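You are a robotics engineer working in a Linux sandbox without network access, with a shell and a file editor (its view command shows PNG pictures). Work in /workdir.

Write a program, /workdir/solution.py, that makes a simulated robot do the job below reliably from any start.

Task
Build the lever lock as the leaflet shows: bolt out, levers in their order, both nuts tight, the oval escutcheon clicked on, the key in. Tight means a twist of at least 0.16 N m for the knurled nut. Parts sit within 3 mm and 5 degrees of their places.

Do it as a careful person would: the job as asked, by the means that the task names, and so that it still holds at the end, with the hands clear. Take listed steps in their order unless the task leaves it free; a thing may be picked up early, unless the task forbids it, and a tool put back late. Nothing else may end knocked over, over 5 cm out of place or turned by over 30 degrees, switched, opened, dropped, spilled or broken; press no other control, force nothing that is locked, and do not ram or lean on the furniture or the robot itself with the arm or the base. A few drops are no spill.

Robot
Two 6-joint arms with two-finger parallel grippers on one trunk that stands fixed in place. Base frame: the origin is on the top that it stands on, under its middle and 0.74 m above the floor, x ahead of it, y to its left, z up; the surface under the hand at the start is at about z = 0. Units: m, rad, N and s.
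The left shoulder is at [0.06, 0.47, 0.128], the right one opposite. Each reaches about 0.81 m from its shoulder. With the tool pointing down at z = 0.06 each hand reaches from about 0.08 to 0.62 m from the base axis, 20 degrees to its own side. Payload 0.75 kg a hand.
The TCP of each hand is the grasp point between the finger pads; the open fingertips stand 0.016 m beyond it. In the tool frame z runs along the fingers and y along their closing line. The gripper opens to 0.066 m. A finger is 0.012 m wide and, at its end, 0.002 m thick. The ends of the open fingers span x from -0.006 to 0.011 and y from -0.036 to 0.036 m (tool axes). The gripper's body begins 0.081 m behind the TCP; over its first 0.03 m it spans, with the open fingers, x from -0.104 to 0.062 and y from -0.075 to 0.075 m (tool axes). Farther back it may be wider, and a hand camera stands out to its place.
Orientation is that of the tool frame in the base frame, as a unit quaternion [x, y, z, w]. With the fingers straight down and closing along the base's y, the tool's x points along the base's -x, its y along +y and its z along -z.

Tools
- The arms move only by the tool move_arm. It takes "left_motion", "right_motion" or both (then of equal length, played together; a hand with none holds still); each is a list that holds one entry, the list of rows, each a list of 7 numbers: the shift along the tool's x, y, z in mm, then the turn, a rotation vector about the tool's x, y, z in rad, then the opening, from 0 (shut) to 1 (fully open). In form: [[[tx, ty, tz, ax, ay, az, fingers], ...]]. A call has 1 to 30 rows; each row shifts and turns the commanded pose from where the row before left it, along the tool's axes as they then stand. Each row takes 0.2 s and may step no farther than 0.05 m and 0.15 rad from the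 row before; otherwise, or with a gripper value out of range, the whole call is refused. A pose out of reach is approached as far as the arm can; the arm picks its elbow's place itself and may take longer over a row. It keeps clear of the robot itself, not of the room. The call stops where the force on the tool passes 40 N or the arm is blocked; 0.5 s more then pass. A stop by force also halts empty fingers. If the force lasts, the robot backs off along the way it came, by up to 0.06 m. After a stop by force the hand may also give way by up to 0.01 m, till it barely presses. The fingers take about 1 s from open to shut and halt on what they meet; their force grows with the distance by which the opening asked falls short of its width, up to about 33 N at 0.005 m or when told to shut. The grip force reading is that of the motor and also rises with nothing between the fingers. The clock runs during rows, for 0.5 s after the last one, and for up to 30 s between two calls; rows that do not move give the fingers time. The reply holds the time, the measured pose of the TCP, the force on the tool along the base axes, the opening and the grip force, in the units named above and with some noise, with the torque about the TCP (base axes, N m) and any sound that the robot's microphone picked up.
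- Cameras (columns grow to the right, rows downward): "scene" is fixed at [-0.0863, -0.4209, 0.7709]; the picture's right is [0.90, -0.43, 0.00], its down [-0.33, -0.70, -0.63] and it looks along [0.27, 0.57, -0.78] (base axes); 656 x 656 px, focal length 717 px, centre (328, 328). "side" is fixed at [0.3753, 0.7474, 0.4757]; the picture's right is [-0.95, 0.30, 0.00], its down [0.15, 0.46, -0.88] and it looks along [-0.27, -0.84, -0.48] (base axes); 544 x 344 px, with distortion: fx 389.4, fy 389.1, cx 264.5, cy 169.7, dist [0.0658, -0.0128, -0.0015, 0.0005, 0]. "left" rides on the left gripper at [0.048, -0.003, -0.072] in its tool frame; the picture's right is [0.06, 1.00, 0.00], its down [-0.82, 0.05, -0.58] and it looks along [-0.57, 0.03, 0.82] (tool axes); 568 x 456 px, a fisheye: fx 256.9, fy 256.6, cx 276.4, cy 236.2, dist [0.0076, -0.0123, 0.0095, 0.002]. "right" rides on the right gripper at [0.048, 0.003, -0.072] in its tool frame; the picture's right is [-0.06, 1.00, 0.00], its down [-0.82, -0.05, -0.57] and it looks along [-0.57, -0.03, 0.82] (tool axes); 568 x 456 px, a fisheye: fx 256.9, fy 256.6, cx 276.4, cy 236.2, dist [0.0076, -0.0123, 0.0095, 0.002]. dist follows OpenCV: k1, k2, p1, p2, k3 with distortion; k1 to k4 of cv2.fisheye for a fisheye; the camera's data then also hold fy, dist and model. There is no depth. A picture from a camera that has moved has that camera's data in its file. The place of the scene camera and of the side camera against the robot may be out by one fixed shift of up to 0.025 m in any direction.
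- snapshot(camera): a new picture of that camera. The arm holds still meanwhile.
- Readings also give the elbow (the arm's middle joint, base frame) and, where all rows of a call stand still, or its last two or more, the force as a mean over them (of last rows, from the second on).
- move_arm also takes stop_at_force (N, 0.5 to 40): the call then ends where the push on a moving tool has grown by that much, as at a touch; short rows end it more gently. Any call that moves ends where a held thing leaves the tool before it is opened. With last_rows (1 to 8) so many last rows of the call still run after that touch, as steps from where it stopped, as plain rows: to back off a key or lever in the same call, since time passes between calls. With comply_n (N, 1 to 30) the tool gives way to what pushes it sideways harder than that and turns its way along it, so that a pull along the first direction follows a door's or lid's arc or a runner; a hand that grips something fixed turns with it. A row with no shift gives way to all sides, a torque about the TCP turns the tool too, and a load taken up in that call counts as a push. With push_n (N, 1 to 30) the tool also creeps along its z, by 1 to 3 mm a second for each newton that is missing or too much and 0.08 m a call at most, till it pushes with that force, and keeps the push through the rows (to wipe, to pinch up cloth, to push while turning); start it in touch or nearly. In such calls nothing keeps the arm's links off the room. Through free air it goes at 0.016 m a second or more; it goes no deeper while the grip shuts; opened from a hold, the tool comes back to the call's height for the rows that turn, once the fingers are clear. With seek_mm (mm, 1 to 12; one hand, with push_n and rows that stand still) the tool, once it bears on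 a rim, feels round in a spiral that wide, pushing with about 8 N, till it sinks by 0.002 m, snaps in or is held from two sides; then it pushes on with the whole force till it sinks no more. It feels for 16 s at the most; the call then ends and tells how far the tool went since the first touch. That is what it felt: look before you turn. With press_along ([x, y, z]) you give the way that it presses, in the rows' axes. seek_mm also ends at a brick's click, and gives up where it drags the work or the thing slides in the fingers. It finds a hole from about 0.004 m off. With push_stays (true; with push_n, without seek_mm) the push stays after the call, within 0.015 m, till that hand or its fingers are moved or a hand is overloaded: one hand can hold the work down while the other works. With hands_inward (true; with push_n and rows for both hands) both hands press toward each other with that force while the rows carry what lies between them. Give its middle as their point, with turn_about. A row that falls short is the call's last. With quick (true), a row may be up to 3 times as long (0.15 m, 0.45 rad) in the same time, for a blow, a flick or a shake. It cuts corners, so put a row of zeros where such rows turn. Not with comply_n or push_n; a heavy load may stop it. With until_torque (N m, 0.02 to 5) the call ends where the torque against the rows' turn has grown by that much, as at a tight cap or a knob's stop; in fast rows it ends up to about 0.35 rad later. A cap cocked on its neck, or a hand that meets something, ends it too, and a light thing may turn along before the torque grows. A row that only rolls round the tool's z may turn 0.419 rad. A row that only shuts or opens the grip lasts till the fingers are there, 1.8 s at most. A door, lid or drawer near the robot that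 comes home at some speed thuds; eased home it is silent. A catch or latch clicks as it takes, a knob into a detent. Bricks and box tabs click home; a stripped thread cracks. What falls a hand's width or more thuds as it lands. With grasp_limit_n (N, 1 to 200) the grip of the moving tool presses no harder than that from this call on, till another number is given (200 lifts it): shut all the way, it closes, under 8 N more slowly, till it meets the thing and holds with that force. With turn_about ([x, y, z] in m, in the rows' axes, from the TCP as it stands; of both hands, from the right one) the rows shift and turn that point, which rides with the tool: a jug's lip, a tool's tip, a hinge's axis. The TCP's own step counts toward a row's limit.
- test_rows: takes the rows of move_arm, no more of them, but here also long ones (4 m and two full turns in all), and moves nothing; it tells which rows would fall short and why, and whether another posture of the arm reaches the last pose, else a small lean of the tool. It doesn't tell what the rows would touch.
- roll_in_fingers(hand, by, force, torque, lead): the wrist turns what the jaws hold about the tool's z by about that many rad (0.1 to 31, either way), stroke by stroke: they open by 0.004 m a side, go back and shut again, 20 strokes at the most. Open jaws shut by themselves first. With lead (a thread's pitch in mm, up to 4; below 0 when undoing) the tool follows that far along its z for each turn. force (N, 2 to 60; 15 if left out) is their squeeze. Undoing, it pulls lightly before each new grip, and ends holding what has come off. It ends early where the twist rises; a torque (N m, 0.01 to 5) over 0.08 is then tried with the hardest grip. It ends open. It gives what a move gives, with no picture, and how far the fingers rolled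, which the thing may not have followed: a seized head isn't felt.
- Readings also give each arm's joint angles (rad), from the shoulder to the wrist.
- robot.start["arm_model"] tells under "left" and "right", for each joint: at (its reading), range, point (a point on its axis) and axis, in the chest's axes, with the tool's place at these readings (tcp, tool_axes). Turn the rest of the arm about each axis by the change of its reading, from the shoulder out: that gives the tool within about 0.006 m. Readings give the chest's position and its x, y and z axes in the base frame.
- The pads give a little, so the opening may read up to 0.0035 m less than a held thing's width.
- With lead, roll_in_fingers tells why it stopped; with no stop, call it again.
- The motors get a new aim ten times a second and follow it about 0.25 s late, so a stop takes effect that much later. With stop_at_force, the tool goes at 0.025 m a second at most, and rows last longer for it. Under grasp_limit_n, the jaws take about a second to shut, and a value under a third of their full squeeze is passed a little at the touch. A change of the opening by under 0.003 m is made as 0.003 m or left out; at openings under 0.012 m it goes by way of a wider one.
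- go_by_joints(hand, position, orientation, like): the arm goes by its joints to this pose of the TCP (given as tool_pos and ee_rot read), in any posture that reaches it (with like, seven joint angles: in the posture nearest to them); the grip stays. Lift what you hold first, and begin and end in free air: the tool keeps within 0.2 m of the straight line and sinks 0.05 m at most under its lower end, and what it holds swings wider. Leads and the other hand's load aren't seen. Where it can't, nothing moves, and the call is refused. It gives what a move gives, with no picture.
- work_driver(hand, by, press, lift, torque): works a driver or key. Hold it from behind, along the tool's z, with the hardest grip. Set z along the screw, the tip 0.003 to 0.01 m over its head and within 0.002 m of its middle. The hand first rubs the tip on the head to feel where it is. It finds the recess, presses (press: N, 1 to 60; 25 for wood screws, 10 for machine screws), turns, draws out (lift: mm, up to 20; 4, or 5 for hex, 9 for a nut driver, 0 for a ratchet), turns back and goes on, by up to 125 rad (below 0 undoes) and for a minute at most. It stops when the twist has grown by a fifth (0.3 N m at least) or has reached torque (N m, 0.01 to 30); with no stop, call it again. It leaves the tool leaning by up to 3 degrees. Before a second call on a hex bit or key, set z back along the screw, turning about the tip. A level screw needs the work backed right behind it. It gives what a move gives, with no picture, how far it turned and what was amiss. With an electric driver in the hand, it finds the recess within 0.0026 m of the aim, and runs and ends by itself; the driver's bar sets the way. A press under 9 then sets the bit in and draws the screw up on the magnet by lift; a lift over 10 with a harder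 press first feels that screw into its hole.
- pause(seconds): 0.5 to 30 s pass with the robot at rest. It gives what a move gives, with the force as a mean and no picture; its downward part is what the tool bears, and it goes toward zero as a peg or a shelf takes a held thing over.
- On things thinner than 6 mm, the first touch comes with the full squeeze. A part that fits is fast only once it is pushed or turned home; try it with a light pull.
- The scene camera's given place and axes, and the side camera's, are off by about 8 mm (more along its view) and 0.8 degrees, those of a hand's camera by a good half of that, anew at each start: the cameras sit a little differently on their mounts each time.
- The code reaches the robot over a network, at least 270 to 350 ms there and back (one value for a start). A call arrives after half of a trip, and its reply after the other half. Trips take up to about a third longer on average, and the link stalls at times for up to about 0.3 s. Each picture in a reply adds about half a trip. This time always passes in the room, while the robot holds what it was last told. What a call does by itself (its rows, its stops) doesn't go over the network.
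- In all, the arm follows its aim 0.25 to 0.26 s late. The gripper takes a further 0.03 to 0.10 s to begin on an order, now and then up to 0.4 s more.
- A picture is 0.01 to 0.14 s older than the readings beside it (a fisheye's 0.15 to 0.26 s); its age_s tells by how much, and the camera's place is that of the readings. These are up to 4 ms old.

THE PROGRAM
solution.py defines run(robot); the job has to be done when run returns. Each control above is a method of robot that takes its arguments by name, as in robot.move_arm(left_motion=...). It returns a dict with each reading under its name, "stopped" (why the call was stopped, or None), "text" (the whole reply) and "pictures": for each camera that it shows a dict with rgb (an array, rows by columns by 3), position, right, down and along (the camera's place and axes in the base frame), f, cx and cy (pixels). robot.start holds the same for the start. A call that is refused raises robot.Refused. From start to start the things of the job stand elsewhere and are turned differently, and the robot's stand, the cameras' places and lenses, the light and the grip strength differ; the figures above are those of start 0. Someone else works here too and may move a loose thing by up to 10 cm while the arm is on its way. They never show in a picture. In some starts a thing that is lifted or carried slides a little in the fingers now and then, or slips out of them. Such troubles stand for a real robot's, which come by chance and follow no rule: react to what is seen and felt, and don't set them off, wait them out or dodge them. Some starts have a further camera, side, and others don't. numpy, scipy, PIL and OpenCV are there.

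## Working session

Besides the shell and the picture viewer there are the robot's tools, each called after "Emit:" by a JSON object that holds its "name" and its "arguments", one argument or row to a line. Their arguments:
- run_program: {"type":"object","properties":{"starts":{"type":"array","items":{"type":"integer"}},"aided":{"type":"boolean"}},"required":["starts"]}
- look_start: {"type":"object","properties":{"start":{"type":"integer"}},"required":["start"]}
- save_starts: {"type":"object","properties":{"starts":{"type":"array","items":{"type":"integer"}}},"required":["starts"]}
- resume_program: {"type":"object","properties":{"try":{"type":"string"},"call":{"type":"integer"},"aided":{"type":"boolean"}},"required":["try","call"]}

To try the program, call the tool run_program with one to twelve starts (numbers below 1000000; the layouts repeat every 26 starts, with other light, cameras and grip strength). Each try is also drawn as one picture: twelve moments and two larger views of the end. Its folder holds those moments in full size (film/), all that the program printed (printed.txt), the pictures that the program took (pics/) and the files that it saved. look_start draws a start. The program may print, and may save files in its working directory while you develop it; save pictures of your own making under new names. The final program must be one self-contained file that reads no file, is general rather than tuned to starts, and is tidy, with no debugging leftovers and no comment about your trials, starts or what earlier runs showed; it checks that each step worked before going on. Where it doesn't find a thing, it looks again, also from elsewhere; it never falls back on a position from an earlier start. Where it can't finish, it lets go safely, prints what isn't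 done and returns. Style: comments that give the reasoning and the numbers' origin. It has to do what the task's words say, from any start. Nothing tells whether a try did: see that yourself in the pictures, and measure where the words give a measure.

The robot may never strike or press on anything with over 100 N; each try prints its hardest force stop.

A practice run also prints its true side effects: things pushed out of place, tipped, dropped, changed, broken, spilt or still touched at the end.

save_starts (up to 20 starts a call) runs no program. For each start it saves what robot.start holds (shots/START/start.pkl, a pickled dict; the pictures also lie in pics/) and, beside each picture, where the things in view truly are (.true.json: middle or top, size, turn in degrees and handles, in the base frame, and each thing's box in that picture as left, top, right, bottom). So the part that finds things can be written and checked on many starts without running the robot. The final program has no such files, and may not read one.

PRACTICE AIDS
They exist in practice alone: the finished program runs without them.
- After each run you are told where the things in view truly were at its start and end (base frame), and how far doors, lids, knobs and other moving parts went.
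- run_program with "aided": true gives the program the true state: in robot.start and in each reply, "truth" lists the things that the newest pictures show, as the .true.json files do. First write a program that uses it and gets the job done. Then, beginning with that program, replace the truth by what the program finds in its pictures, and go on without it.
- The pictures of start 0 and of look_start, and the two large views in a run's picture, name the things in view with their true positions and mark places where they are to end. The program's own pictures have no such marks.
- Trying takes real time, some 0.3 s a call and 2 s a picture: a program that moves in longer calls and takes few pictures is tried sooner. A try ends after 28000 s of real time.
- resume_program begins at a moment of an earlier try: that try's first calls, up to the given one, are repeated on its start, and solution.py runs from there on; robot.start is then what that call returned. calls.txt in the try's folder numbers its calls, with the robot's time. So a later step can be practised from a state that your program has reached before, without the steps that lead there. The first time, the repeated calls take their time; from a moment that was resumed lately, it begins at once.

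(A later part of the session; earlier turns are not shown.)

```bash
cd /workdir && cat src/a_geometry.py src/b_view.py src/c_chain.py src/d_fingers.py
```

```text
import copy
import itertools

import cv2
import numpy as np
from scipy.spatial.transform import Rotation

# --------------------------------------------------------------------------------------
# Poses: 4 x 4 matrices in millimetres; angles are given in degrees.
# --------------------------------------------------------------------------------------

X, Y, Z = np.eye(3)


def pose(place=(0, 0, 0), axes=None):
    T = np.eye(4)
    T[:3, 3] = place
    if axes is not None:
        T[:3, :3] = axes
    return T


def shift(x=0.0, y=0.0, z=0.0):
    return pose((x, y, z))


def turn(axis, degrees):
    return pose(axes=Rotation.from_rotvec(np.radians(degrees) * unit(axis)).as_matrix())


def inverse(T):
    return pose(-T[:3, :3].T @ T[:3, 3], T[:3, :3].T)


def carry(T, points):
    return np.asarray(points, float) @ T[:3, :3].T + T[:3, 3]


def unit(v):
    v = np.asarray(v, float)
    return v / np.maximum(np.linalg.norm(v, axis=-1, keepdims=True), 1e-12)


def as_pose(step):
    """The pose for six numbers: a shift in mm and a rotation vector in degrees."""
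    return pose(step[:3], Rotation.from_rotvec(np.radians(step[3:])).as_matrix())


def as_step(T):
    return np.r_[T[:3, 3], np.degrees(Rotation.from_matrix(T[:3, :3]).as_rotvec())]


def gap(A, B):
    """How far two poses are apart: (mm, degrees)."""
    step = as_step(inverse(A) @ B)
    return np.linalg.norm(step[:3]), np.linalg.norm(step[3:])


def yaw_of(T):
    return np.degrees(np.arctan2(T[1, 0] - T[0, 1], T[0, 0] + T[1, 1]))


def tilt_of(T):
    return np.degrees(np.arccos(np.clip(T[2, 2], -1, 1)))


def wrap(degrees):
    return (degrees + 180) % 360 - 180


def grid(xs, ys, zs):
    return np.stack(np.meshgrid(xs, ys, zs), -1).reshape(-1, 3)


def widen(mask, pixels):
    return cv2.dilate(mask, cv2.getStructuringElement(cv2.MORPH_ELLIPSE, (2 * pixels + 1,) * 2))


def doubt(sigmas, frame=np.eye(4)):
    """The covariance of a pose whose errors (3 in mm, 3 in degrees) are independent in `frame`."""
    R, arm = frame[:3, :3], np.radians(np.cross(frame[:3, 3], frame[:3, :3].T).T)
    root = np.block([[R, arm], [np.zeros((3, 3)), R]]) * sigmas
    return root @ root.T


# --------------------------------------------------------------------------------------
# Shapes: every thing is a few prisms, seen by the cameras as sample points on their edges.
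# --------------------------------------------------------------------------------------

def box(x0, x1, y0, y1):
    return np.array([(x0, y0), (x1, y0), (x1, y1), (x0, y1)], float)


def oval(x, y, rx, ry=None, corners=24):
    a = np.arange(corners) * 2 * np.pi / corners
    return np.c_[x + rx * np.cos(a), y + (ry or rx) * np.sin(a)]


def rounded_box(x0, x1, y0, y1, radius):
    centres = [(x1 - radius, y1 - radius), (x0 + radius, y1 - radius),
               (x0 + radius, y0 + radius), (x1 - radius, y0 + radius)]
    return np.vstack([oval(x, y, radius, corners=16)[np.arange(4 * i, 4 * i + 5) % 16]
                      for i, (x, y) in enumerate(centres)])


def cross2(a, b):
    return a[..., 0] * b[..., 1] - a[..., 1] * b[..., 0]


class Prism:
    """An outline with holes, raised from z0 to z1 in `frame`. `rims` names the ends whose
    edges show ("t" top, "b" bottom, "s" the sides); they are sampled `sparse` times more thinly."""

    def __init__(self, outline, z0, z1, holes=(), frame=None, rims="tbs", sparse=1):
        self.rings = []
        for i, ring in enumerate([outline, *holes]):
            ring = np.asarray(ring, float)
            anticlockwise = cross2(ring, np.roll(ring, -1, 0)).sum() > 0
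            self.rings.append(ring if anticlockwise == (i == 0) else ring[::-1])
        self.z0, self.z1, self.rims, self.sparse = z0, z1, rims, sparse
        self.frame = np.eye(4) if frame is None else frame
        self.starts = np.vstack(self.rings)
        self.sides = np.vstack([np.roll(ring, -1, 0) - ring for ring in self.rings])
        self.low, self.high = self.starts.min(0), self.starts.max(0)
        self.corners = carry(self.frame, [(*corner, z) for z in (z0, z1) for corner in self.rings[0]])

    def moved(self, T):
        return Prism(self.rings[0], self.z0, self.z1, self.rings[1:], T @ self.frame, self.rims, self.sparse)

    def skin(self):
        """Points at most 4 mm apart round both of its ends."""
        round_ = np.vstack([a + side * np.linspace(0, 1, int(np.linalg.norm(side) / 4) + 1, False)[:, None]
                            for a, side in zip(self.starts, self.sides)])
        return carry(self.frame, np.vstack([np.c_[round_, np.full(len(round_), z)] for z in (self.z0, self.z1)]))

    def contains(self, points):
        """Even-odd test of plane points against the outline and its holes."""
        rel = points[:, None] - self.starts
        rise = self.sides[:, 1]
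        spans = (rel[..., 1] >= 0) != (rel[..., 1] >= rise)
        return (spans & ((cross2(self.sides, rel) > 0) == (rise > 0))).sum(1) % 2 == 1

    def hides(self, points, eye):
        """Which lines of sight from `points` to `eye` run through this prism."""
        back = inverse(self.frame)
        points, eye = carry(back, points), carry(back, eye)
        way = eye - points
        way[np.abs(way) < 1e-9] = 1e-9
        t0 = (np.r_[self.low, self.z0] - points) / way
        t1 = (np.r_[self.high, self.z1] - points) / way
        enter = np.maximum(np.minimum(t0, t1).max(1), 0)
        leave = np.minimum(np.maximum(t0, t1).min(1), 1)
        hidden = enter < leave
        near = np.flatnonzero(hidden)
        if len(near):
            a = (points[near] + way[near] * enter[near, None])[:, :2]
            d = (way[near] * (leave - enter)[near, None])[:, :2]
            rel = self.starts - a[:, None]
            det = cross2(d[:, None], self.sides)
            det[np.abs(det) < 1e-12] = 1e-12
            s, t = cross2(rel, self.sides) / det, cross2(rel, d[:, None]) / det
            crossed = ((s > 0) & (s < 1) & (t >= 0) & (t <= 1)).any(1)
            hidden[near] = crossed | self.contains(a + d / 2)
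        return hidden

    def edges(self):
        """Its edges as (start, end, normal of one face, normal of the other, smooth)."""
        for ring in self.rings:
            way = unit(np.roll(ring, -1, 0) - ring)
            normals = np.c_[way[:, 1], -way[:, 0], np.zeros(len(ring))]
            for i, a in enumerate(ring):
                b = ring[(i + 1) % len(ring)]
                if "t" in self.rims:
                    yield np.r_[a, self.z1], np.r_[b, self.z1], Z, normals[i], False
                if "b" in self.rims:
                    yield np.r_[a, self.z0], np.r_[b, self.z0], -Z, normals[i], False
                if "s" in self.rims and self.z1 - self.z0 > 3.5:
                    smooth = normals[i] @ normals[i - 1] > 0.85
                    yield np.r_[a, self.z0], np.r_[a, self.z1], normals[i - 1], normals[i], smooth


class Shape:
    """Prisms and painted lines (start, end, normal of their face), sampled `spacing` mm apart."""

    def __init__(self, prisms, lines=(), spacing=2.0, counts=None):
        self.prisms, self.spacing = prisms, spacing
        edges = [(carry(p.frame, a), carry(p.frame, b), p.frame[:3, :3] @ n, p.frame[:3, :3] @ m, smooth, p.sparse)
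                 for p in prisms for a, b, n, m, smooth in p.edges()]
        edges += [(np.array(a, float), np.array(b, float), n, n, False, 1) for a, b, n in lines]
        a, b, n, m, smooth, sparse = (np.array(column) for column in zip(*edges))
        length = np.linalg.norm(b - a, axis=1) / sparse
        self.counts = np.maximum(np.round(length / spacing), 1).astype(int) if counts is None else counts
        self.edge = np.repeat(np.arange(len(a)), self.counts)
        part = np.concatenate([(np.arange(k) + 0.5) / k for k in self.counts])
        self.points = a[self.edge] + (b - a)[self.edge] * part[:, None]
        self.tangents = unit(b - a)[self.edge]
        self.normals = n[self.edge], m[self.edge]
        self.smooth, self.painted = smooth[self.edge], self.edge >= len(a) - len(lines)
        self.weights = np.minimum(length / self.counts / spacing, 1)[self.edge]
        self.corners = np.vstack([prism.corners for prism in prisms] or [self.points])
        self.skin = np.vstack([self.points] + [prism.skin() for prism in prisms])
        self.middle = (self.corners.min(0) + self.corners.max(0)) / 2

    def hides(self, points, eye):
        hidden = np.zeros(len(points), bool)
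        for prism in self.prisms:
            hidden |= prism.hides(points, eye)
        return hidden

    def seen_from(self, eye):
        """Which samples show from `eye`; a round side shows only where it is the outline."""
        sight = unit(eye - self.points)
        one, other = ((sight * n).sum(1) > 0 for n in self.normals)
        seen = np.where(self.smooth, one != other, one | other)
        lifted = self.points + 0.3 * sight + 0.1 * unit(self.normals[0] + self.normals[1])
        seen[seen] = ~self.hides(lifted[seen], eye)
        return seen


# --------------------------------------------------------------------------------------
# Pictures, and fitting a shape's edges to them
# --------------------------------------------------------------------------------------

class View:
    """One picture with its lens and the camera's pose (right, down, along)."""

    def __init__(self, picture):
        self.rgb = picture["rgb"].astype(np.float32)
        axes = np.column_stack([picture["right"], picture["down"], picture["along"]])
        self.pose = pose(1000 * np.asarray(picture["position"]), Rotation.from_matrix(axes).as_matrix())
        self.focal = np.array([picture["f"], picture.get("fy", picture["f"])])
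        self.centre = np.array([picture["cx"], picture["cy"]])
        self.fisheye = picture.get("model") == "fisheye"
        self.dist = np.asarray(picture.get("dist", np.zeros(5)), float)
        self.smoothed = cv2.GaussianBlur(self.rgb, (0, 0), 0.6)
        self.maps = {}
        self.free = np.ones(self.rgb.shape[:2], np.uint8)      # 0 where nothing can be seen
        if self.fisheye:
            self.free[:] = 0                                    # the lens fills a circle only
            cv2.circle(self.free, tuple(int(c) for c in self.centre), 272, 1, -1)
        self.free[:3] = self.free[-3:] = self.free[:, :3] = self.free[:, -3:] = 0

    @property
    def eye(self):
        return self.pose[:3, 3]

    def bend(self, angle):
        return angle * np.polyval(np.r_[self.dist[3::-1], 1], angle ** 2)

    def project(self, points):
        P = (np.asarray(points, float) - self.eye) @ self.pose[:3, :3]
        if self.fisheye:
            r = np.maximum(np.hypot(P[..., 0], P[..., 1]), 1e-9)
            flat = P[..., :2] * (self.bend(np.minimum(np.arctan2(r, P[..., 2]), 1.6)) / r)[..., None]
        else:
            flat = P[..., :2] / np.maximum(P[..., 2:], 1e-3)
            r2 = np.minimum((flat ** 2).sum(-1, keepdims=True), 2)
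            flat = flat * (1 + self.dist[0] * r2 + self.dist[1] * r2 ** 2)
        return flat * self.focal + self.centre

    def rays(self, pixels):
        flat = (np.asarray(pixels, float) - self.centre) / self.focal
        r = np.maximum(np.linalg.norm(flat, axis=-1, keepdims=True), 1e-9)
        if self.fisheye:
            table = np.linspace(0, 1.6, 400)
            angle = np.interp(r, self.bend(table), table)
        else:
            table = np.linspace(0, 1.4, 400)
            angle = np.arctan(np.interp(r, table * (1 + self.dist[0] * table ** 2 + self.dist[1] * table ** 4), table))
        return np.concatenate([flat / r * np.sin(angle), np.cos(angle)], -1) @ self.pose[:3, :3].T

    def on_level(self, pixels, z):
        rays = self.rays(pixels)
        return self.eye + rays * (z - self.eye[2]) / np.minimum(rays[..., 2:], -1e-3)

    def sample(self, image, pixels, how=cv2.INTER_LINEAR):
        grid = np.asarray(pixels, np.float32)
        flat = grid.reshape(len(grid), -1, 2)
        return cv2.remap(image, flat, None, how).reshape(grid.shape[:-1] + image.shape[2:])

    def is_free(self, pixels):
        return self.sample(self.free, pixels, cv2.INTER_NEAREST) > 0

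    def edge_maps(self, spread):
        """Edge strength (0 to 1) in eight directions, each widened by `spread` pixels."""
        if spread not in self.maps:
            level = self.smoothed.mean(2) + 40
            gx, gy = (cv2.Sobel(self.smoothed, cv2.CV_32F, i, 1 - i, scale=1 / 8) / level[..., None]
                      for i in (1, 0))
            xx, xy, yy = (gx * gx).mean(2), (gx * gy).mean(2), (gy * gy).mean(2)
            strength = np.sqrt(np.hypot(xx - yy, 2 * xy))
            strength = strength ** 2 / (strength ** 2 + 0.035 ** 2) * self.free
            angle = np.arctan2(2 * xy, xx - yy)
            maps = []
            for k in range(8):
                along = strength * np.maximum(np.cos(angle - k * np.pi / 4), 0) ** 2
                maps.append(cv2.GaussianBlur(widen(along.astype(np.float32), spread), (0, 0), 0.4 + spread / 2))
            self.maps[spread] = np.array(maps)
        return self.maps[spread]

    def outline(self, shape, T, others=()):
        """The shape's visible samples: their indices, pixels, normals in the picture and weights."""
        index = np.flatnonzero(shape.seen_from(carry(inverse(T), self.eye)))
        points = carry(T, shape.points[index])
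        pixels = self.project(points)
        keep = self.is_free(pixels) if len(index) else np.zeros(0, bool)
        lifted = points + 0.5 * unit(self.eye - points)
        for other, place in others:
            back = inverse(place)
            keep[keep] = ~other.hides(carry(back, lifted[keep]), carry(back, self.eye))
        index, points, pixels = index[keep], points[keep], pixels[keep]
        tangents = shape.tangents[index] @ T[:3, :3].T
        along = unit(self.project(points + 0.2 * tangents) - pixels)
        broadside = np.linalg.norm(np.cross(tangents, unit(self.eye - points)), axis=1)
        return index, pixels, along[:, ::-1] * (1, -1), shape.weights[index] * broadside

    def matches(self, outline, slides, spread):
        """For each slide of an outline over the picture (one for all its samples, or one for
        each), the weight of the samples that lie on edges."""
        _, pixels, normals, weights = outline
        maps, stride = self.edge_maps(spread), len(pixels) // 200 + 1
        way = np.round(np.arctan2(normals[::stride, 1], normals[::stride, 0]) * 8 / np.pi).astype(int) % 8
        at = np.round(pixels[::stride] + slides.reshape(len(slides), -1, 2)[:, ::stride]).astype(int)
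        at = np.clip(at, 0, (maps.shape[2] - 1, maps.shape[1] - 1))
        return maps[way, at[..., 1], at[..., 0]] @ weights[::stride] * stride

    def trace(self, pixels, normals, reach):
        """Looks `reach` pixels to both sides of each pixel for the likeliest edge. Gives its
        offset, its strength (0 to 1) and which way it turns brighter."""
        steps = np.arange(-reach - 1.5, reach + 1.6, 0.5)
        along = normals[:, ::-1] * (1, -1)
        line = pixels[:, None] + normals[:, None] * steps[:, None]
        profile = sum(self.sample(self.smoothed, line + k * along[:, None]) for k in (-1, 0, 1)) / 3
        slope = profile[:, 2:] - profile[:, :-2]
        steep = np.sqrt((slope ** 2).mean(2))
        strength = steep / (profile[:, 1:-1].mean(2) + 40)
        strength = strength ** 2 / (strength ** 2 + 0.03 ** 2) * self.is_free(line[:, 1:-1])
        peak = (steep[:, 1:-1] >= steep[:, :-2]) & (steep[:, 1:-1] > steep[:, 2:])
        merit = peak * strength[:, 1:-1] * steep[:, 1:-1] ** 0.3 * np.exp(-(steps[2:-2] / (reach + 0.5)) ** 2)
        rows, best = np.arange(len(pixels)), merit.argmax(1) + 1
        left, mid, right = (steep[rows, best + k] for k in (-1, 0, 1))
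        offset = steps[best + 1] + 0.25 * np.clip((right - left) / np.maximum(2 * mid - left - right, 1e-6), -1, 1)
        found = strength[rows, best] * (merit.max(1) > 0)
        return offset, found, slope[rows, best].mean(1) / np.maximum(mid, 1e-6)

    def evidence(self, shape, T, others):
        """How many pixels more of the shape's edges are found than chance, which finds 0.4 of
        them, would give. Edges that fall together in the picture count once."""
        index, pixels, normals, weights = self.outline(shape, T, others)
        if not len(index):
            return 0.0
        offset, found, _ = self.trace(pixels, normals, 1.5)
        lengths = weights * shape.spacing * self.focal[0] / np.linalg.norm(carry(T, shape.points[index]) - self.eye, axis=1)
        apart = pixels[:, None] - pixels
        near = np.exp(-((apart * normals).sum(2) / 2.5) ** 2 - (cross2(apart, normals) / 5) ** 2) * (normals @ normals.T) ** 8
        crowd = near @ lengths / (5 * np.sqrt(np.pi))
        return (lengths / np.maximum(crowd, 1)) @ (found * np.exp(-(offset / 1.2) ** 2) - 0.4)


class Fit:
    """A fitted pose, its covariance, how much of the shape's visible edges was found there
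    (0 to 1), and how many samples that rests on."""

    def __init__(self, T, cov, support=0.0, count=0.0):
        self.pose, self.cov, self.support, self.count = T, cov, support, count
        self.rating = support


def fit(shape, start, views, cov, reaches=(4, 3, 2, 1.5), prior=None, others=()):
    """Moves the shape till its edges lie on those in the pictures. `cov` tells how far, in the
    shape's own axes, the pose is expected to differ from `prior`. A seventh unknown takes up
    glare, which makes bright faces look a fraction of a pixel wider all round."""
    T, glare = start, 0.0
    prior = start if prior is None else prior
    pull = np.eye(7) / 0.4 ** 2
    pull[:6, :6] = np.linalg.inv(cov)
    for reach in reaches:
        traces = []
        for view in views:
            index, pixels, normals, weights = view.outline(shape, T, others)
            if len(index):
                offset, found, sign = view.trace(pixels, normals, reach)
                aims = (pixels * normals).sum(1) + offset
                traces.append((view, shape.points[index], normals, aims, weights, found, sign))
        if not traces:
            return Fit(prior, cov)
        for _ in range(3):
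            H, g = pull.copy(), -pull @ np.r_[as_step(inverse(prior) @ T), glare]
            support = count = 0.0
            for view, points, normals, aims, weights, found, sign in traces:
                at = (view.project(carry(T, points + 0.05 * np.eye(4, 3)[:, None])) * normals).sum(2)
                across = (at[:3] - at[3]).T / 0.05
                J = np.c_[across, np.radians(np.cross(points, across)), -sign]
                miss = aims - at[3] + glare * sign
                # Neighbouring samples err together, so each counts as if it were off by a pixel.
                w = weights * found / (1 + (miss / (0.3 * reach + 0.1)) ** 2) ** 2
                H += J.T @ (J * w[:, None])
                g += J.T @ (w * miss)
                support += (weights * found * np.exp(-(miss / 1.2) ** 2)).sum()
                count += weights.sum()
            step = np.linalg.solve(H, g)
            T, glare = T @ as_pose(step[:6]), glare + step[6]
    return Fit(T, np.linalg.inv(H)[:6, :6], support / max(count, 1e-6), count)


def sweep(view, shape, poses, radius, spread=2, others=(), keep=4):
    """Slides the shape, at each of the poses, up to `radius` pixels over the picture. Gives the
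    best (score, pose); a slide is taken as a swing of the pose about the camera."""
    steps = np.arange(-(radius // spread) * spread, radius + 1, spread)
    slides = grid(steps, steps, [0])[:, :2]
    results = []
    for T in poses:
        outline = _, pixels, _, weights = view.outline(shape, T, others)
        if len(pixels) < 8:
            continue
        scores = view.matches(outline, slides, spread) / weights.sum()
        middle = pixels.mean(0)
        a, b = view.rays(np.array([middle, middle + slides[scores.argmax()]]))
        swing = pose(axes=Rotation.from_rotvec(np.cross(a, b)).as_matrix())
        results.append((scores.max(), pose(view.eye) @ swing @ pose(-view.eye) @ T))
    return sorted(results, key=lambda result: -result[0])[:keep]


def slide(views, shape, T, radius):
    """Slides the shape level by up to `radius` mm, in all views at once; gives the best (score, pose)."""
    steps = np.linspace(-radius, radius, 13)
    shifts, middle = grid(steps, steps, [0]), carry(T, shape.middle)
    scores, count = 0, 10
    for view in views:
        outline = view.outline(shape, T)
        if len(outline[0]):
            spread = int(np.clip(round(0.8 * radius / 6 * view.focal[0] / np.linalg.norm(view.eye - middle)), 1, 4))
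            scores = scores + view.matches(outline, view.project(middle + shifts) - view.project(middle), spread)
            count += outline[3].sum()
    return np.max(scores) / count, pose(shifts[np.argmax(scores)]) @ T

# --------------------------------------------------------------------------------------
# Kinematics
# --------------------------------------------------------------------------------------

MOVING = [0, 1, 3, 4, 5, 6]         # the third of the seven joints in the readings is a dummy
DOWN = turn(Y, 180)                 # fingers straight down, closing along y, camera towards -x


class Chain:
    """An arm's six joints as arm_model gives them; joint angles are in radians."""

    def __init__(self, start, hand):
        model = start["arm_model"][hand]
        chest = pose(1000 * np.array(start["chest position"]))
        self.zero = np.array(model["at"])[MOVING]
        self.limits = np.array(model["range"])[MOVING]
        self.points = carry(chest, 1000 * np.array(model["point"])[MOVING])
        self.axes = unit(np.array(model["axis"])[MOVING])
        axes = Rotation.from_matrix(np.array(model["tool_axes"]).T).as_matrix()
        self.tool = chest @ pose(1000 * np.array(model["tcp"]), axes)
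        self.skews = np.cross(self.axes[:, None], np.eye(3)).transpose(0, 2, 1)

    def spread(self, q):
        """The tool's pose, and a point on each joint's axis and that axis, at the angles q."""
        angle = (q - self.zero)[:, None, None]
        turns = np.eye(3) + np.sin(angle) * self.skews + (1 - np.cos(angle)) * self.skews @ self.skews
        R, p = np.eye(3), np.zeros(3)
        points, axes = np.empty((6, 3)), np.empty((6, 3))
        for i in range(6):
            points[i], axes[i] = R @ self.points[i] + p, R @ self.axes[i]
            R = R @ turns[i]
            p = points[i] - R @ self.points[i]
        return pose(p, R) @ self.tool, points, axes

    def forward(self, q):
        return self.spread(q)[0]

    def jacobian(self, q):
        """The tool's pose, and its shift (mm) and turn (rad) in base axes per radian of each joint."""
        T, points, axes = self.spread(q)
        return T, np.vstack([np.cross(axes, T[:3, 3] - points).T, axes.T])

    def solve(self, target, q):
        """The joint angles near q that reach the target, or None."""
        scale = np.r_[1, 1, 1, 200, 200, 200]
        for _ in range(30):
            T, J = self.jacobian(q)
            miss = scale * np.r_[target[:3, 3] - T[:3, 3],
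                                 Rotation.from_matrix(target[:3, :3] @ T[:3, :3].T).as_rotvec()]
            if np.abs(miss).max() < 0.005:
                return q
            J = J * scale[:, None]
            step = np.linalg.solve(J.T @ J + np.eye(6), J.T @ miss)
            q = q + step * min(1, 0.6 / np.abs(step).max())
        return None


# --------------------------------------------------------------------------------------
# The fingers, in the tool frame. Measured in hand pictures taken at several openings: each is
# a triangular frame whose inner face leans in by 1 in 10, so that the tips meet first.
# --------------------------------------------------------------------------------------

TIP = 16.0                          # the tips stand this far beyond the TCP
PAD = 3.15                          # x of the middle of the 10 mm wide tips
WIDEST = 66.0


def on_finger(x, z, thickness=0.0):
    return (x, 0.1 * (TIP - z) + thickness, z)


def bulge(angles, thickness):
    return [on_finger(16.3 + 11.2 * np.cos(a), -49.7 + 11.2 * np.sin(a), thickness) for a in np.radians(angles)]


# The edges of a finger that its own camera sees against the background.
FINGER_EDGES = [[on_finger(-1.8, TIP), on_finger(8.1, TIP)],
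                [on_finger(-1.8, TIP), on_finger(-25.1, -50)],
                [on_finger(8.1, TIP, 1.55), on_finger(17.84, -32, 18.46)],
                bulge(range(-20, 51, 10), 18.85),
                [on_finger(-15, -55.5), on_finger(16, -55.5)]]
# Convex pieces that make up a finger: the tip, the middle and the root.
FINGER_PIECES = [[on_finger(x, z, t) for z, xs, thick in sections for x in xs for t in (0, thick)] for sections in (
    [(TIP, (-1.8, 8.1), 1.6), (-36, (-20.2, 18.7), 19)],
    [(-36, (-20.2, 18.7), 19), (-42, (-22.3, 24.7), 19), (-47, (-24, 27.4), 19), (-54, (-26, 27.4), 19),
     (-60, (-24, 21), 19)],
    [(-60, (-19, 19), 19), (-78, (-19, 19), 19)])]


def both_fingers(points, opening):
    return [np.asarray(points) * (1, side, 1) + (0, side * opening / 2, 0) for side in (1, -1)]


def along_all_edges(corners, steps=5):
    """Points on all lines between the corners: a fisheye bends a convex body's edges."""
    corners = np.asarray(corners, float)
    parts = np.linspace(0, 1, steps + 1)[:, None, None, None]
    return (corners * parts + corners[:, None] * (1 - parts)).reshape(-1, 3)


def blank_fingers(view, tool, opening, margin=2):
    """Marks what the fingers cover in a hand picture as not to be seen."""
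    covered = np.zeros_like(view.free)
    for piece in FINGER_PIECES:
        for points in both_fingers(along_all_edges(piece), opening):
            pixels = view.project(carry(tool, points)).astype(np.float32)
            cv2.fillConvexPoly(covered, np.round(16 * cv2.convexHull(pixels)).astype(np.int32), 1, shift=4)
    view.free[cv2.dilate(covered, cv2.getStructuringElement(cv2.MORPH_ELLIPSE, (2 * margin + 1,) * 2)) > 0] = 0


def find_fingers(view, tool, opening):
    """Where the tool truly is for this camera, from the outline of its dark, open fingers."""
    lines = [(a, b, -side * Y) for edge in FINGER_EDGES
             for side, points in zip((1, -1), both_fingers(edge, opening)) for a, b in zip(points, points[1:])]
    shape = Shape([], lines, spacing=1.5)
    index, pixels, normals, _ = view.outline(shape, tool)
    # Of many shifts, take the one where it is darkest just inside the outline and lightest outside.
    cores = both_fingers(on_finger(0, -25, 6), opening)
    inward = view.project(carry(tool, np.where(shape.points[index, 1:2] > 0, *cores))) - pixels
    normals *= np.sign((normals * inward).sum(1))[:, None]
    light = np.log(cv2.GaussianBlur(view.rgb.max(2), (0, 0), 2) + 10)
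    steps = np.arange(-12, 12.1, 1.5)
    shifts = np.stack(np.meshgrid(steps, steps, steps), -1).reshape(-1, 3)
    at = view.project(carry(tool, shape.points[index[::2]] + shifts[:, None]))
    contrast = view.sample(light, at - 4 * normals[::2]) - view.sample(light, at + 4 * normals[::2])
    best = shifts[(np.clip(contrast, -0.7, 0.7) * view.is_free(at)).mean(1).argmax()]
    # Only the edge at the fingers' root tells their distance, so the fit starts from several.
    cov = doubt((5, 5, 5, 0.7, 0.7, 0.7))
    first = fit(shape, tool @ pose(best), [view], cov, (6, 4, 3))
    return max((fit(shape, first.pose @ shift(-0.1 * z, 0, z), [view], cov, (6, 4, 3, 2, 1.5), tool)
                for z in np.arange(-4, 4.1, 0.8)), key=lambda found: found.support)
```

```bash
cd /workdir && cat src/e_parts.py src/f_arm.py
```

```text
# --------------------------------------------------------------------------------------
# The kit, measured in close hand pictures. The world frame has its origin under the middle
# of the case, on the board; the bolt shoots along +y. Each part's own axes are those of the
# world once it is in its place.
# --------------------------------------------------------------------------------------

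TABLE = -12.0                       # the board is 12 mm thick
BOARD = (-141, 129, -300, 300)
FLOOR, RIM = 3.0, 23.0              # heights of the case's floor and of its walls
PIVOT, KEYHOLE, BOSS = (22, -34), (-10, 8), (-16.5, 7.9)
STUDS = [(41, 49), (-34, -48)]
STUD_TOP, PIVOT_TOP = 36.0, 33.0
HOLDER = (-76, -250)                # the hole of the key's holder
PLATE, LEVER = 3.0, 2.5             # thickness of the bolt's plate and of a lever
CAP = 2.0                           # and of the cap's plate
LEAFLET = (193, 420, 265)           # how far it leans back, its width and its height


def case_prisms():
    wall = [(35.6, 62), (48.5, 62), (50, 60.5), (50, -60.5), (48.5, -62), (-48.5, -62), (-50, -60.5), (-50, 60.5),
            (-48.5, 62), (8.4, 62), (8.4, 59), (-47, 59), (-47, -59), (47, -59), (47, 59), (35.6, 59)]
    prisms = [Prism(wall, FLOOR, RIM), Prism(rounded_box(-50, 50, -62, 62, 2), 0, FLOOR, rims=""),
              Prism(oval(*KEYHOLE, 5.8), FLOOR, 7, [oval(*KEYHOLE, 3)], rims="t"),
              Prism(oval(*PIVOT, 3), FLOOR, 30, rims=""), Prism(oval(*PIVOT, 1.8), 30, PIVOT_TOP, rims="t"),
              Prism(box(36.75, 38.5, -27.8, 7.8), FLOOR, 11.2, rims="tb")]
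    for stud in STUDS:
        prisms += [Prism(oval(*stud, 4.1), FLOOR, RIM, rims="t"), Prism(oval(*stud, 2.5), RIM, STUD_TOP, rims="ts")]
    for side in (1, -1):            # the ward block's two pins, and the two ends of the comb's pocket
        prisms += [Prism(oval(-34, 8 + 18 * side, 2.35), FLOOR, 15.5, rims=""),
                   Prism(oval(-34, 8 + 18 * side, 1.3), 15.5, 18, rims="t")]
        end = np.array([(47, 22.85), (38.5, 22.85), (38.5, 17.8), (36.75, 17.8), (36.75, 24.6), (47, 24.6)])
        prisms.append(Prism(end * (1, side) + (0, -10), FLOOR, 19))
    return prisms


def fixture_prisms():
    """The case, the blocks that hold it, the key's holder and the board's label."""
    corner = np.array([(50, 48), (59, 48), (59, 71), (38, 71), (38, 62), (50, 62)])
    return case_prisms() + [Prism(corner * (a, b), 0, 9, rims="") for a in (1, -1) for b in (1, -1)] + [
        Prism(box(-19, 15, -12, 12) + HOLDER, 0, 26, [box(-16, 5, -5, 5) + HOLDER], rims=""),
        Prism(box(-138, -123.5, 195.5, 293), -1, 0, rims="t", sparse=2)]


def board_prisms():
    """The board, two pegs, and the stands of the escutcheon and of the levers."""
    return [Prism(box(*BOARD), TABLE, 0, rims="tb", sparse=3), Prism(oval(-106, -135, 10, 22), 0, 10, rims=""),
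            *(Prism(oval(x, -262, 2, corners=8), 0, 7, rims="") for x in (14, 75)),
            *(Prism(box(x - 6, x + 6, y - 4, y + 56), 0, 10, rims="") for x in (69, -6, -81) for y in (120, 225))]


class Grip:
    """The pads close along `axis` on a part that is `width` wide there, their tips 3 mm beyond
    `centre`. The hand may pitch about that axis, and stay up to `give` mm higher to keep
    clear. A grip that is not `final` only serves to turn the part over or to move it."""

    def __init__(self, centre, axis, width, give, pitches=(0,), final=True, pad=PAD):
        self.width, self.give, self.final = width, give, final
        across = turn(Z, 90 * axis[0]) @ turn(X, 90 * axis[2]) @ turn(Y, 90 * axis[2])
        self.holds = [pose(centre) @ turn(axis, pitch) @ across @ turn(Z, yaw) @ DOWN @ shift(-pad, 0, 3 - TIP)
                      for pitch in pitches for yaw in (0, 180)]


ANY_PITCH = np.arange(-180, 180, 7.5)


class Part:
    """`seat` is its place in the lock; it first meets the lock `entry` mm above that, and may be
    let go `drop` mm above it. It shows its `colour` round the point `mark`. `alike` are moves
    after which it is the same, `rests` the ways that it can lie on a flat top."""

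    def __init__(self, name, shape, colour, seat, grips, entry, drop, mark=None, alike=(), rests=()):
        self.name, self.shape, self.colour, self.seat = name, shape, colour, seat
        self.grips, self.entry, self.drop = grips, entry, drop
        self.mark = shape.middle if mark is None else np.array(mark, float)
        self.alike, self.rests = [np.eye(4), *alike], [np.eye(4), *rests]
        self.close_up = shape       # its shape with all that shows while it is in the hand
        self.pose = None            # where it was seen last
        self.placed = False         # on or in the lock, though perhaps not yet fast

    def lying(self, turned, spot, level):
        """Its pose when it is turned that way, with its mark over the spot, on a top at that level."""
        x, y, _ = carry(turned, self.mark)
        return shift(spot[0] - x, spot[1] - y, level - carry(turned, self.shape.corners)[:, 2].min()) @ turned

    def nearest_rest(self, T):
        """What is left of that pose once the nearest way of lying flat is taken out of it."""
        return min((T @ alike @ inverse(rest) for rest in self.rests for alike in self.alike), key=tilt_of)

    def levelled(self, T):
        """That pose; if it is within 4 degrees of lying flat, it is made to lie quite flat."""
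        left, middle = self.nearest_rest(T), pose(carry(T, self.shape.middle))
        return middle @ turn(np.cross(left[:3, 2], Z), tilt_of(left)) @ inverse(middle) @ T if tilt_of(left) < 4 else T

    def apart(self, A, B):
        """How far two poses of it differ: (mm, degrees)."""
        middle = pose(self.shape.middle)
        return min((gap(A @ alike @ middle, B @ middle) for alike in self.alike), key=lambda both: both[1])

    @property
    def middle(self):
        return carry(self.pose, self.shape.middle)


def comb():
    # Six bright leaves, one for each lever, show on both sides and leave a dark strip below.
    # From afar they run together, and only their common outline is seen.
    body, corners = [Prism(box(-3.6, 3.6, -22, 22), 0, 19)], box(-20.3, 20.3, 3.1, 17.4)
    gaps = [((-20.3, z), (20.3, z)) for leaf in range(5) for z in np.array([4.7, 5.75]) + leaf * LEVER]
    outline, stripes = ([((3.85 * side, *a), (3.85 * side, *b), side * X) for side in (1, -1) for a, b in lines]
                        for lines in (list(zip(corners, np.roll(corners, 1, 0))), gaps))
    part = Part("spring comb", Shape(body, outline, 1.5), "blued", shift(42.75, -10, FLOOR),
                [Grip((-2.6, 0, 16), Y, 44, 1), Grip((0, 0, 10), Y, 44, 4.5, ANY_PITCH, False),
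                 Grip((0, 0, 10), X, 7.7, 4, final=False), Grip((0, 0, 9.5), Z, 19, 2, (0, 180), False)],
                16, 4, alike=[turn(Z, 180)], rests=[turn(Y, 90)])
    part.close_up = Shape(body, outline + stripes, 1.5)
    return part


def ward():
    half = np.array([(-6, 23), (-5, 24), (15, 24), (16, 23), (16, 13.2), (12.6, 11), (8.7, 4.2)])
    outline = np.vstack([half, half[::-1] * (1, -1)])
    shape = Shape([Prism(outline, 0, 16, [oval(0, y, 2.65, corners=16) for y in (18, -18)])], spacing=1.5)
    return Part("ward block", shape, "brass", shift(-34, 8, FLOOR),
                [Grip((4, 0, 10), Y, 48, 3), Grip((5, 0, 8), Y, 48, 4, ANY_PITCH, False),
                 *(Grip((5, y, 9), X, 22, 3, final=False) for y in (18, -18))], 15, 2,
                rests=[turn(Y, 90), turn(Y, -90)])


def bolt():
    plate = [(12.75, -6.7), (12.75, 70), (-12.75, 70), (-12.75, 43), (-7.9, 43), (-7.9, 35), (-12.75, 35), (-12.75, -6.7)]
    shape = Shape([Prism(plate, 0, PLATE, [box(-3.4, 3.4, -3.3, 14)], rims="t"), Prism(box(-13, 13, 70, 110), 0, 16),
                   Prism(box(-2.2, 2.2, 45.8, 50.2), PLATE, 26, rims="ts")], spacing=1.5)
    return Part("bolt", shape, "brass", shift(*PIVOT, FLOOR),
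                [Grip((0, 90, 9), Y, 40, 3), Grip((0, 105, 11), X, 26, 2),
                 Grip((0, 90, 9), Y, 40, 3, ANY_PITCH, False), Grip((0, 85, 8), X, 26, 4, (-30, -15, 0, 15, 30), False)],
                PIVOT_TOP - FLOOR, 2, (0, 90, 8), rests=[turn(Y, 90), turn(Y, -90)])


def lever(colour, level, belly, slot):
    """The levers differ in how far their belly stands out and in where the gate's slot is."""
    outline = [(14, 20), (14, 61), (-12, 61), (-belly, 56), (2.9 - belly, 42), (-belly, 28), (-12, 20),
               (-9.1, -4), (-4, -9), (4, -9), (10, -4)]
    gate = [(side * x + (slot if x < 2 else 0), y) for side in (1, -1) for x, y in
            [(4.3, 33.1), (4.3, 38.8), (1.6, 38.8), (1.6, 45.1), (4.3, 45.1), (4.3, 51)][::side]]
    shape = Shape([Prism(outline, 0, LEVER, [oval(0, 0, 3.3), gate], rims="t")],
                  [((14, 27.8, LEVER), (-belly, 27.8, LEVER), Z)], 1.5)
    height = FLOOR + PLATE + level * LEVER
    return Part(colour + " lever", shape, colour, shift(*PIVOT, height),
                [Grip(((14 - belly) / 2, 56, 1.2), X, 14 + belly, 2.3)], PIVOT_TOP - height, 6, (0, 13, LEVER))


def cap():
    a = np.radians(np.linspace(-140, 140, 17))
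    keyhole = np.vstack([3.1 * np.c_[np.cos(a), np.sin(a)], [(-2.6, 1.85), (-14.8, 1.85), (-14.8, -1.85), (-2.6, -1.85)]])
    holes = [oval(*stud, 2.9) for stud in STUDS] + [oval(*PIVOT, 3.7), box(18.6, 25.5, -1.9, 17.9)]
    shape = Shape([Prism(rounded_box(-50, 50, -62, 62, 3), 0, CAP, holes, rims="t"),
                   Prism(oval(*BOSS, 31.4, 18.9, 32), CAP, 13, [keyhole + KEYHOLE]),
                   Prism(oval(*BOSS, 31.4, 18.9, 32), 13, 15, [oval(*BOSS, 29, 17.2, 32)], rims="t")])
    return Part("cap", shape, "steel", shift(z=RIM), [Grip((*BOSS, 8), Y, 37.8, 3)], STUD_TOP - RIM, 1, (0, 0, CAP))


def nut(stud):
    hole = [oval(0, 0, 2.7, corners=16)]
    shape = Shape([Prism(oval(0, 0, 11.7), 5, 14, hole), Prism(oval(0, 0, 5.5, corners=16), 0, 5, hole)], spacing=1.5)
    # The final grip has the nut on the tool's own axis, about which the wrist will turn it.
    return Part("nut", shape, "brass", shift(*stud, RIM + CAP),
                [Grip((0, 0, 9.5), Y, 23.4, 1.5, pad=0), Grip((0, 0, 9.5), Y, 23.4, 3, ANY_PITCH, False),
                 Grip((0, 0, 7), Z, 14, 2, final=False)],
                STUD_TOP - RIM - CAP, 0, alike=[turn(Z, a) for a in range(15, 360, 15)], rests=[turn(Y, 90), turn(Y, 180)])


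def escutcheon():
    # A shallow, shiny dome: only its outline and its slot show steadily.
    slot = [(*corner, 3) for corner in rounded_box(-9.8, 9.8, -3.3, 3.3, 2.5)]
    shape = Shape([Prism(oval(0, 0, 28.2, 16.6, 32), 0, 1, rims="t"), Prism(oval(0, 0, 22, 11), 1, 3, rims="")],
                  [(a, b, Z) for a, b in zip(slot, slot[1:] + slot[:1])], 1.5)
    return Part("escutcheon", shape, "steel", shift(*BOSS, RIM + 13), [Grip((0, 0, 1.5), Y, 33, 1.5)], 3, 5,
                alike=[turn(Z, 180)])


def key():
    shape = Shape([Prism(oval(0, 0, 2.65, corners=16), 0, 57, rims="bs"),
                   Prism(oval(0, 70, 14, corners=32), -1.9, 1.9, [oval(0, 70, 8.25)], turn(X, 90)),
                   Prism(box(-13.2, -2, -1.2, 1.2), 5.5, 17)], spacing=1.5)
    return Part("key", shape, "steel", shift(*KEYHOLE, FLOOR), [Grip((0, 0, 70), X, 28, 4, ANY_PITCH)],
                RIM + 16 - FLOOR, 3, (0, 0, 60), rests=[turn(X, 90), turn(X, -90)])


def kit():
    """The parts in the order of the leaflet's steps."""
    levers = [("red", 19.0, -1.4), ("white", 13.2, 1.6), ("blue", 16.1, 0.1),
              ("black", 21.0, -2.4), ("green", 14.6, 0.8), ("purple", 17.6, -0.7)]
    return [comb(), ward(), bolt(), *(lever(colour, level, *cut) for level, (colour, *cut) in enumerate(levers)),
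            cap(), *map(nut, STUDS), escutcheon(), key()]

# --------------------------------------------------------------------------------------
# An arm: where its tool truly is, and how to get it somewhere in spite of friction
# --------------------------------------------------------------------------------------

# Friction holds a joint until its command is this far ahead (rad); measured by reversing it.
BAND = np.array([6, 9, 7, 2.5, 2, 6]) / 1000
LEVERAGE = np.array([400, 400, 350, 200, 200, 60])      # mm that the work moves per rad, roughly
WANDER = 0.003                      # the part of a reading's error that changes with posture (rad)


class Trouble(Exception):
    """A step did not go as it should."""


class NoWay(Trouble):
    """The hand cannot get there from where it is."""


class Arm:
    """The true joint angles are taken as the readings plus a fixed and a wandering error. A
    Kalman filter learns both, and where the base stands, from every picture of the board."""

    def __init__(self, robot, hand):
        self.robot, self.hand = robot, hand
        self.chain = Chain(robot.start, hand)
        self.mount = None           # the camera's pose in the tool frame
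        self.state = np.r_[0, 0, TABLE, np.zeros(12)]
        self.cov = np.diag(np.r_[30, 30, 3, [0.03] * 6, [WANDER] * 6] ** 2)
        self.band, self.slack = BAND.copy(), np.zeros(6)
        self.fingers = WIDEST       # the opening asked for
        self.held = self.hold = self.width = None       # a part, the tool's pose in its frame, its width
        self.anchor = None          # that pose as it was first seen, or last seen to change
        self.heard = ""
        self.read(robot.start)
        self.q_seen = self.q

    def read(self, reply):
        # The tool's position is given more finely than the angles are, so it refines them.
        q = np.array(reply[self.hand + "_joint angles"])[MOVING]
        T, J = self.chain.jacobian(q)
        self.q = q + np.linalg.pinv(J[:3]) @ (1000 * np.array(reply[self.hand + "_tool_pos"]) - T[:3, 3])
        self.opening = 1000 * reply[self.hand + "_opening"]
        self.heard += str(reply.get("heard") or "")
        return reply

    def fading(self, q):
        """How much of the wandering error that was seen last still holds at q."""
        apart = (q - self.q_seen) ** 2
        return np.exp(-np.sqrt(apart + 0.2 * apart[:5].sum()) / 0.5)

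    def error(self, q):
        return self.state[3:9] + self.fading(q) * self.state[9:]

    def tool_at(self, q):
        return pose(self.state[:3]) @ self.chain.forward(q + self.error(q))

    @property
    def tool(self):
        return self.tool_at(self.q)

    def solve(self, target, near=None, room=1):
        """The readings at which the tool is truly at the target, or None. Only the posture with
        the elbow up and the wrist bent down is used. Plans keep well away from limits and
        straight joints, so that corrections, which ask for less `room`, are always possible."""
        chain = self.chain
        target = pose(-self.state[:3]) @ target
        if near is None:
            near = np.array([chain.zero[0], 0.2, 1.4, 0, 1.5, 0])
            T, points, axes = chain.spread(near)
            now, then = T[:3, 3] - points[0], (target @ shift(z=-200))[:3, 3] - points[0]
            near[0] += axes[0, 2] * np.arctan2(cross2(now, then), now[:2] @ then[:2])
            T, _, axes = chain.spread(near)
            near[5] = axes[5] @ T[:3, 2] * np.radians(yaw_of(inverse(T) @ target))
        q = chain.solve(target, near)
        if q is None:
            return None
        q = q - self.error(q - self.error(q))
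        q[5] = np.radians(wrap(np.degrees(q[5])))
        spare = np.minimum(q - chain.limits[:, 0], chain.limits[:, 1] - q).min()
        return q if min(spare / 0.06, q[2] / 0.4, q[4] / 0.15, (2.3 - abs(q[3])) / 0.4) > room else None

    def line(self, target, start=None, step=8):
        """Joint angles along the straight line from `start` to the target, or None."""
        path = [self.q if start is None else start]
        here = self.tool_at(path[0])
        way = as_step(inverse(here) @ target)
        count = int(np.linalg.norm(way) / step) + 1
        for i in range(count):
            path.append(self.solve(here @ as_pose(way * (i + 1) / count), path[-1], 0.1))
            if path[-1] is None or np.abs(path[-1] - path[-2]).max() > 0.6:
                return None
        return path[1:]

    def play(self, commands, **options):
        """Sends the arm through the joint commands, of which the first is the present one."""
        poses = [self.chain.forward(command) for command in commands]
        steps = [as_step(inverse(a) @ b) for a, b in zip(poses, poses[1:])]
        rows = [np.r_[step[:3], np.radians(step[3:]), self.fingers / WIDEST].tolist() for step in steps]
        for i in range(0, len(rows), 30):
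            reply = self.read(self.robot.move_arm(**{self.hand + "_motion": [rows[i:i + 30]]}, **options))
            if reply["stopped"]:
                break
        return reply

    def follow(self, path, stride=30, touching=False, **options):
        """Moves along a path of joint angles, eased at both ends, `stride` mm a row at most.
        Each moving joint's command runs ahead by its friction band and falls back at the end,
        so that the joint does not creep on. Gives whether the move ran to its end."""
        path = np.array([self.q, *path])
        moving = np.ptp(path, axis=0) * LEVERAGE > 0.12
        path[:, ~moving] = self.q[~moving]
        steps = np.array([gap(*map(self.chain.forward, pair)) for pair in zip(path, path[1:])])
        # A row may turn by 8.6 degrees, which is worth 50 mm of shift.
        covered = np.r_[0, np.cumsum(np.maximum(steps[:, 0], 5.8 * steps[:, 1]) + 1e-6)]
        count = int(1.5 * covered[-1] / stride) + 2
        part = np.linspace(0, 1, count + 1)
        rows = np.column_stack([np.interp(covered[-1] * part ** 2 * (3 - 2 * part), covered, q) for q in path.T])
        ways = np.sign(np.diff(rows, axis=0))
        ahead = rows + self.band * np.vstack([ways[0], ways])
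        reply = self.play([self.q + self.slack, *ahead, ahead[-1], path[-1]], **options)
        miss = path[-1] - self.q
        if reply["stopped"]:
            self.slack = np.zeros(6)
        elif touching:
            self.slack = miss
        else:                       # a long move's miss is mostly the command's drift, a short one's friction
            friction = np.interp(covered[-1], (3, 30), (0.65, 0.25))
            self.slack = np.clip(np.where(moving, friction, 1) * miss, -self.band, self.band)
            self.band = np.clip(self.band + 0.1 * np.clip(miss * ways[-1], -0.003, 0.003), 0.4 * BAND, 2 * BAND)
        return not reply["stopped"]

    def reach(self, target, within=np.inf, **options):
        """Goes straight to the target, and corrects till the readings are `within` mm of it; height
        and turn count half. It stops trying when something is in the way. Gives what is left."""
        miss = np.inf
        for _ in range(4):
            path = self.line(target)
            if path is None:
                raise Trouble("out of the %s arm's reach" % self.hand)
            if not self.follow(path, **options):
                raise Trouble("the %s hand was stopped" % self.hand)
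            tool, before = self.tool, miss
            miss = np.linalg.norm([*(tool - target)[:3, 3] * (1, 1, 0.5), 0.5 * gap(tool, target)[1]])
            if miss < within or miss > max(0.8 * before, 2.5):
                break
        return miss

    def grip(self, opening):
        self.fingers = float(np.clip(opening, 0, WIDEST))
        self.play([self.q + self.slack] * 4)

    @property
    def holds(self):
        """Whether the part is still between the pads, which give by up to 3.5 mm."""
        return self.held is not None and abs(self.opening + 1 - self.width) < 5

    def snapshot(self):
        return View(self.robot.snapshot(camera=self.hand)["pictures"][self.hand])

    def place(self, view):
        """Gives a picture just taken its camera's pose in the world."""
        view.pose = self.tool @ self.mount
        blank_fingers(view, self.tool, self.opening)
        return view

    def doubts(self):
        """Brings the filter to the present posture. Gives how the world seems to move with each
        of the filter's unknowns, and the covariance of that seeming pose."""
        fade = np.r_[np.ones(9), self.fading(self.q)]
        self.state, self.q_seen = fade * self.state, self.q
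        self.cov = np.outer(fade, fade) * self.cov + np.diag(WANDER ** 2 * (1 - fade ** 2))
        _, points, axes = self.chain.spread(self.q + self.error(self.q))
        twists = np.vstack([np.cross(points + self.state[:3], axes).T, np.degrees(axes.T)])
        H = -np.c_[np.eye(6, 3), twists, twists]
        return H, H @ self.cov @ H.T + doubt((0.1, 0.1, 0.1, 0.05, 0.05, 0.05), self.tool)

    def learn(self, view, world):
        """Takes in a fit of the world's fixed things to a picture just taken."""
        H, cov = self.doubts()
        gain = self.cov @ H.T @ np.linalg.inv(cov)
        self.cov = self.cov - gain @ (cov - world.cov) @ gain.T
        camera = inverse(world.pose) @ view.pose
        for _ in range(2):          # twice, as large first errors are not linear
            self.state = self.state + gain @ as_step(self.tool @ self.mount @ inverse(camera))
        view.pose = self.tool @ self.mount
```

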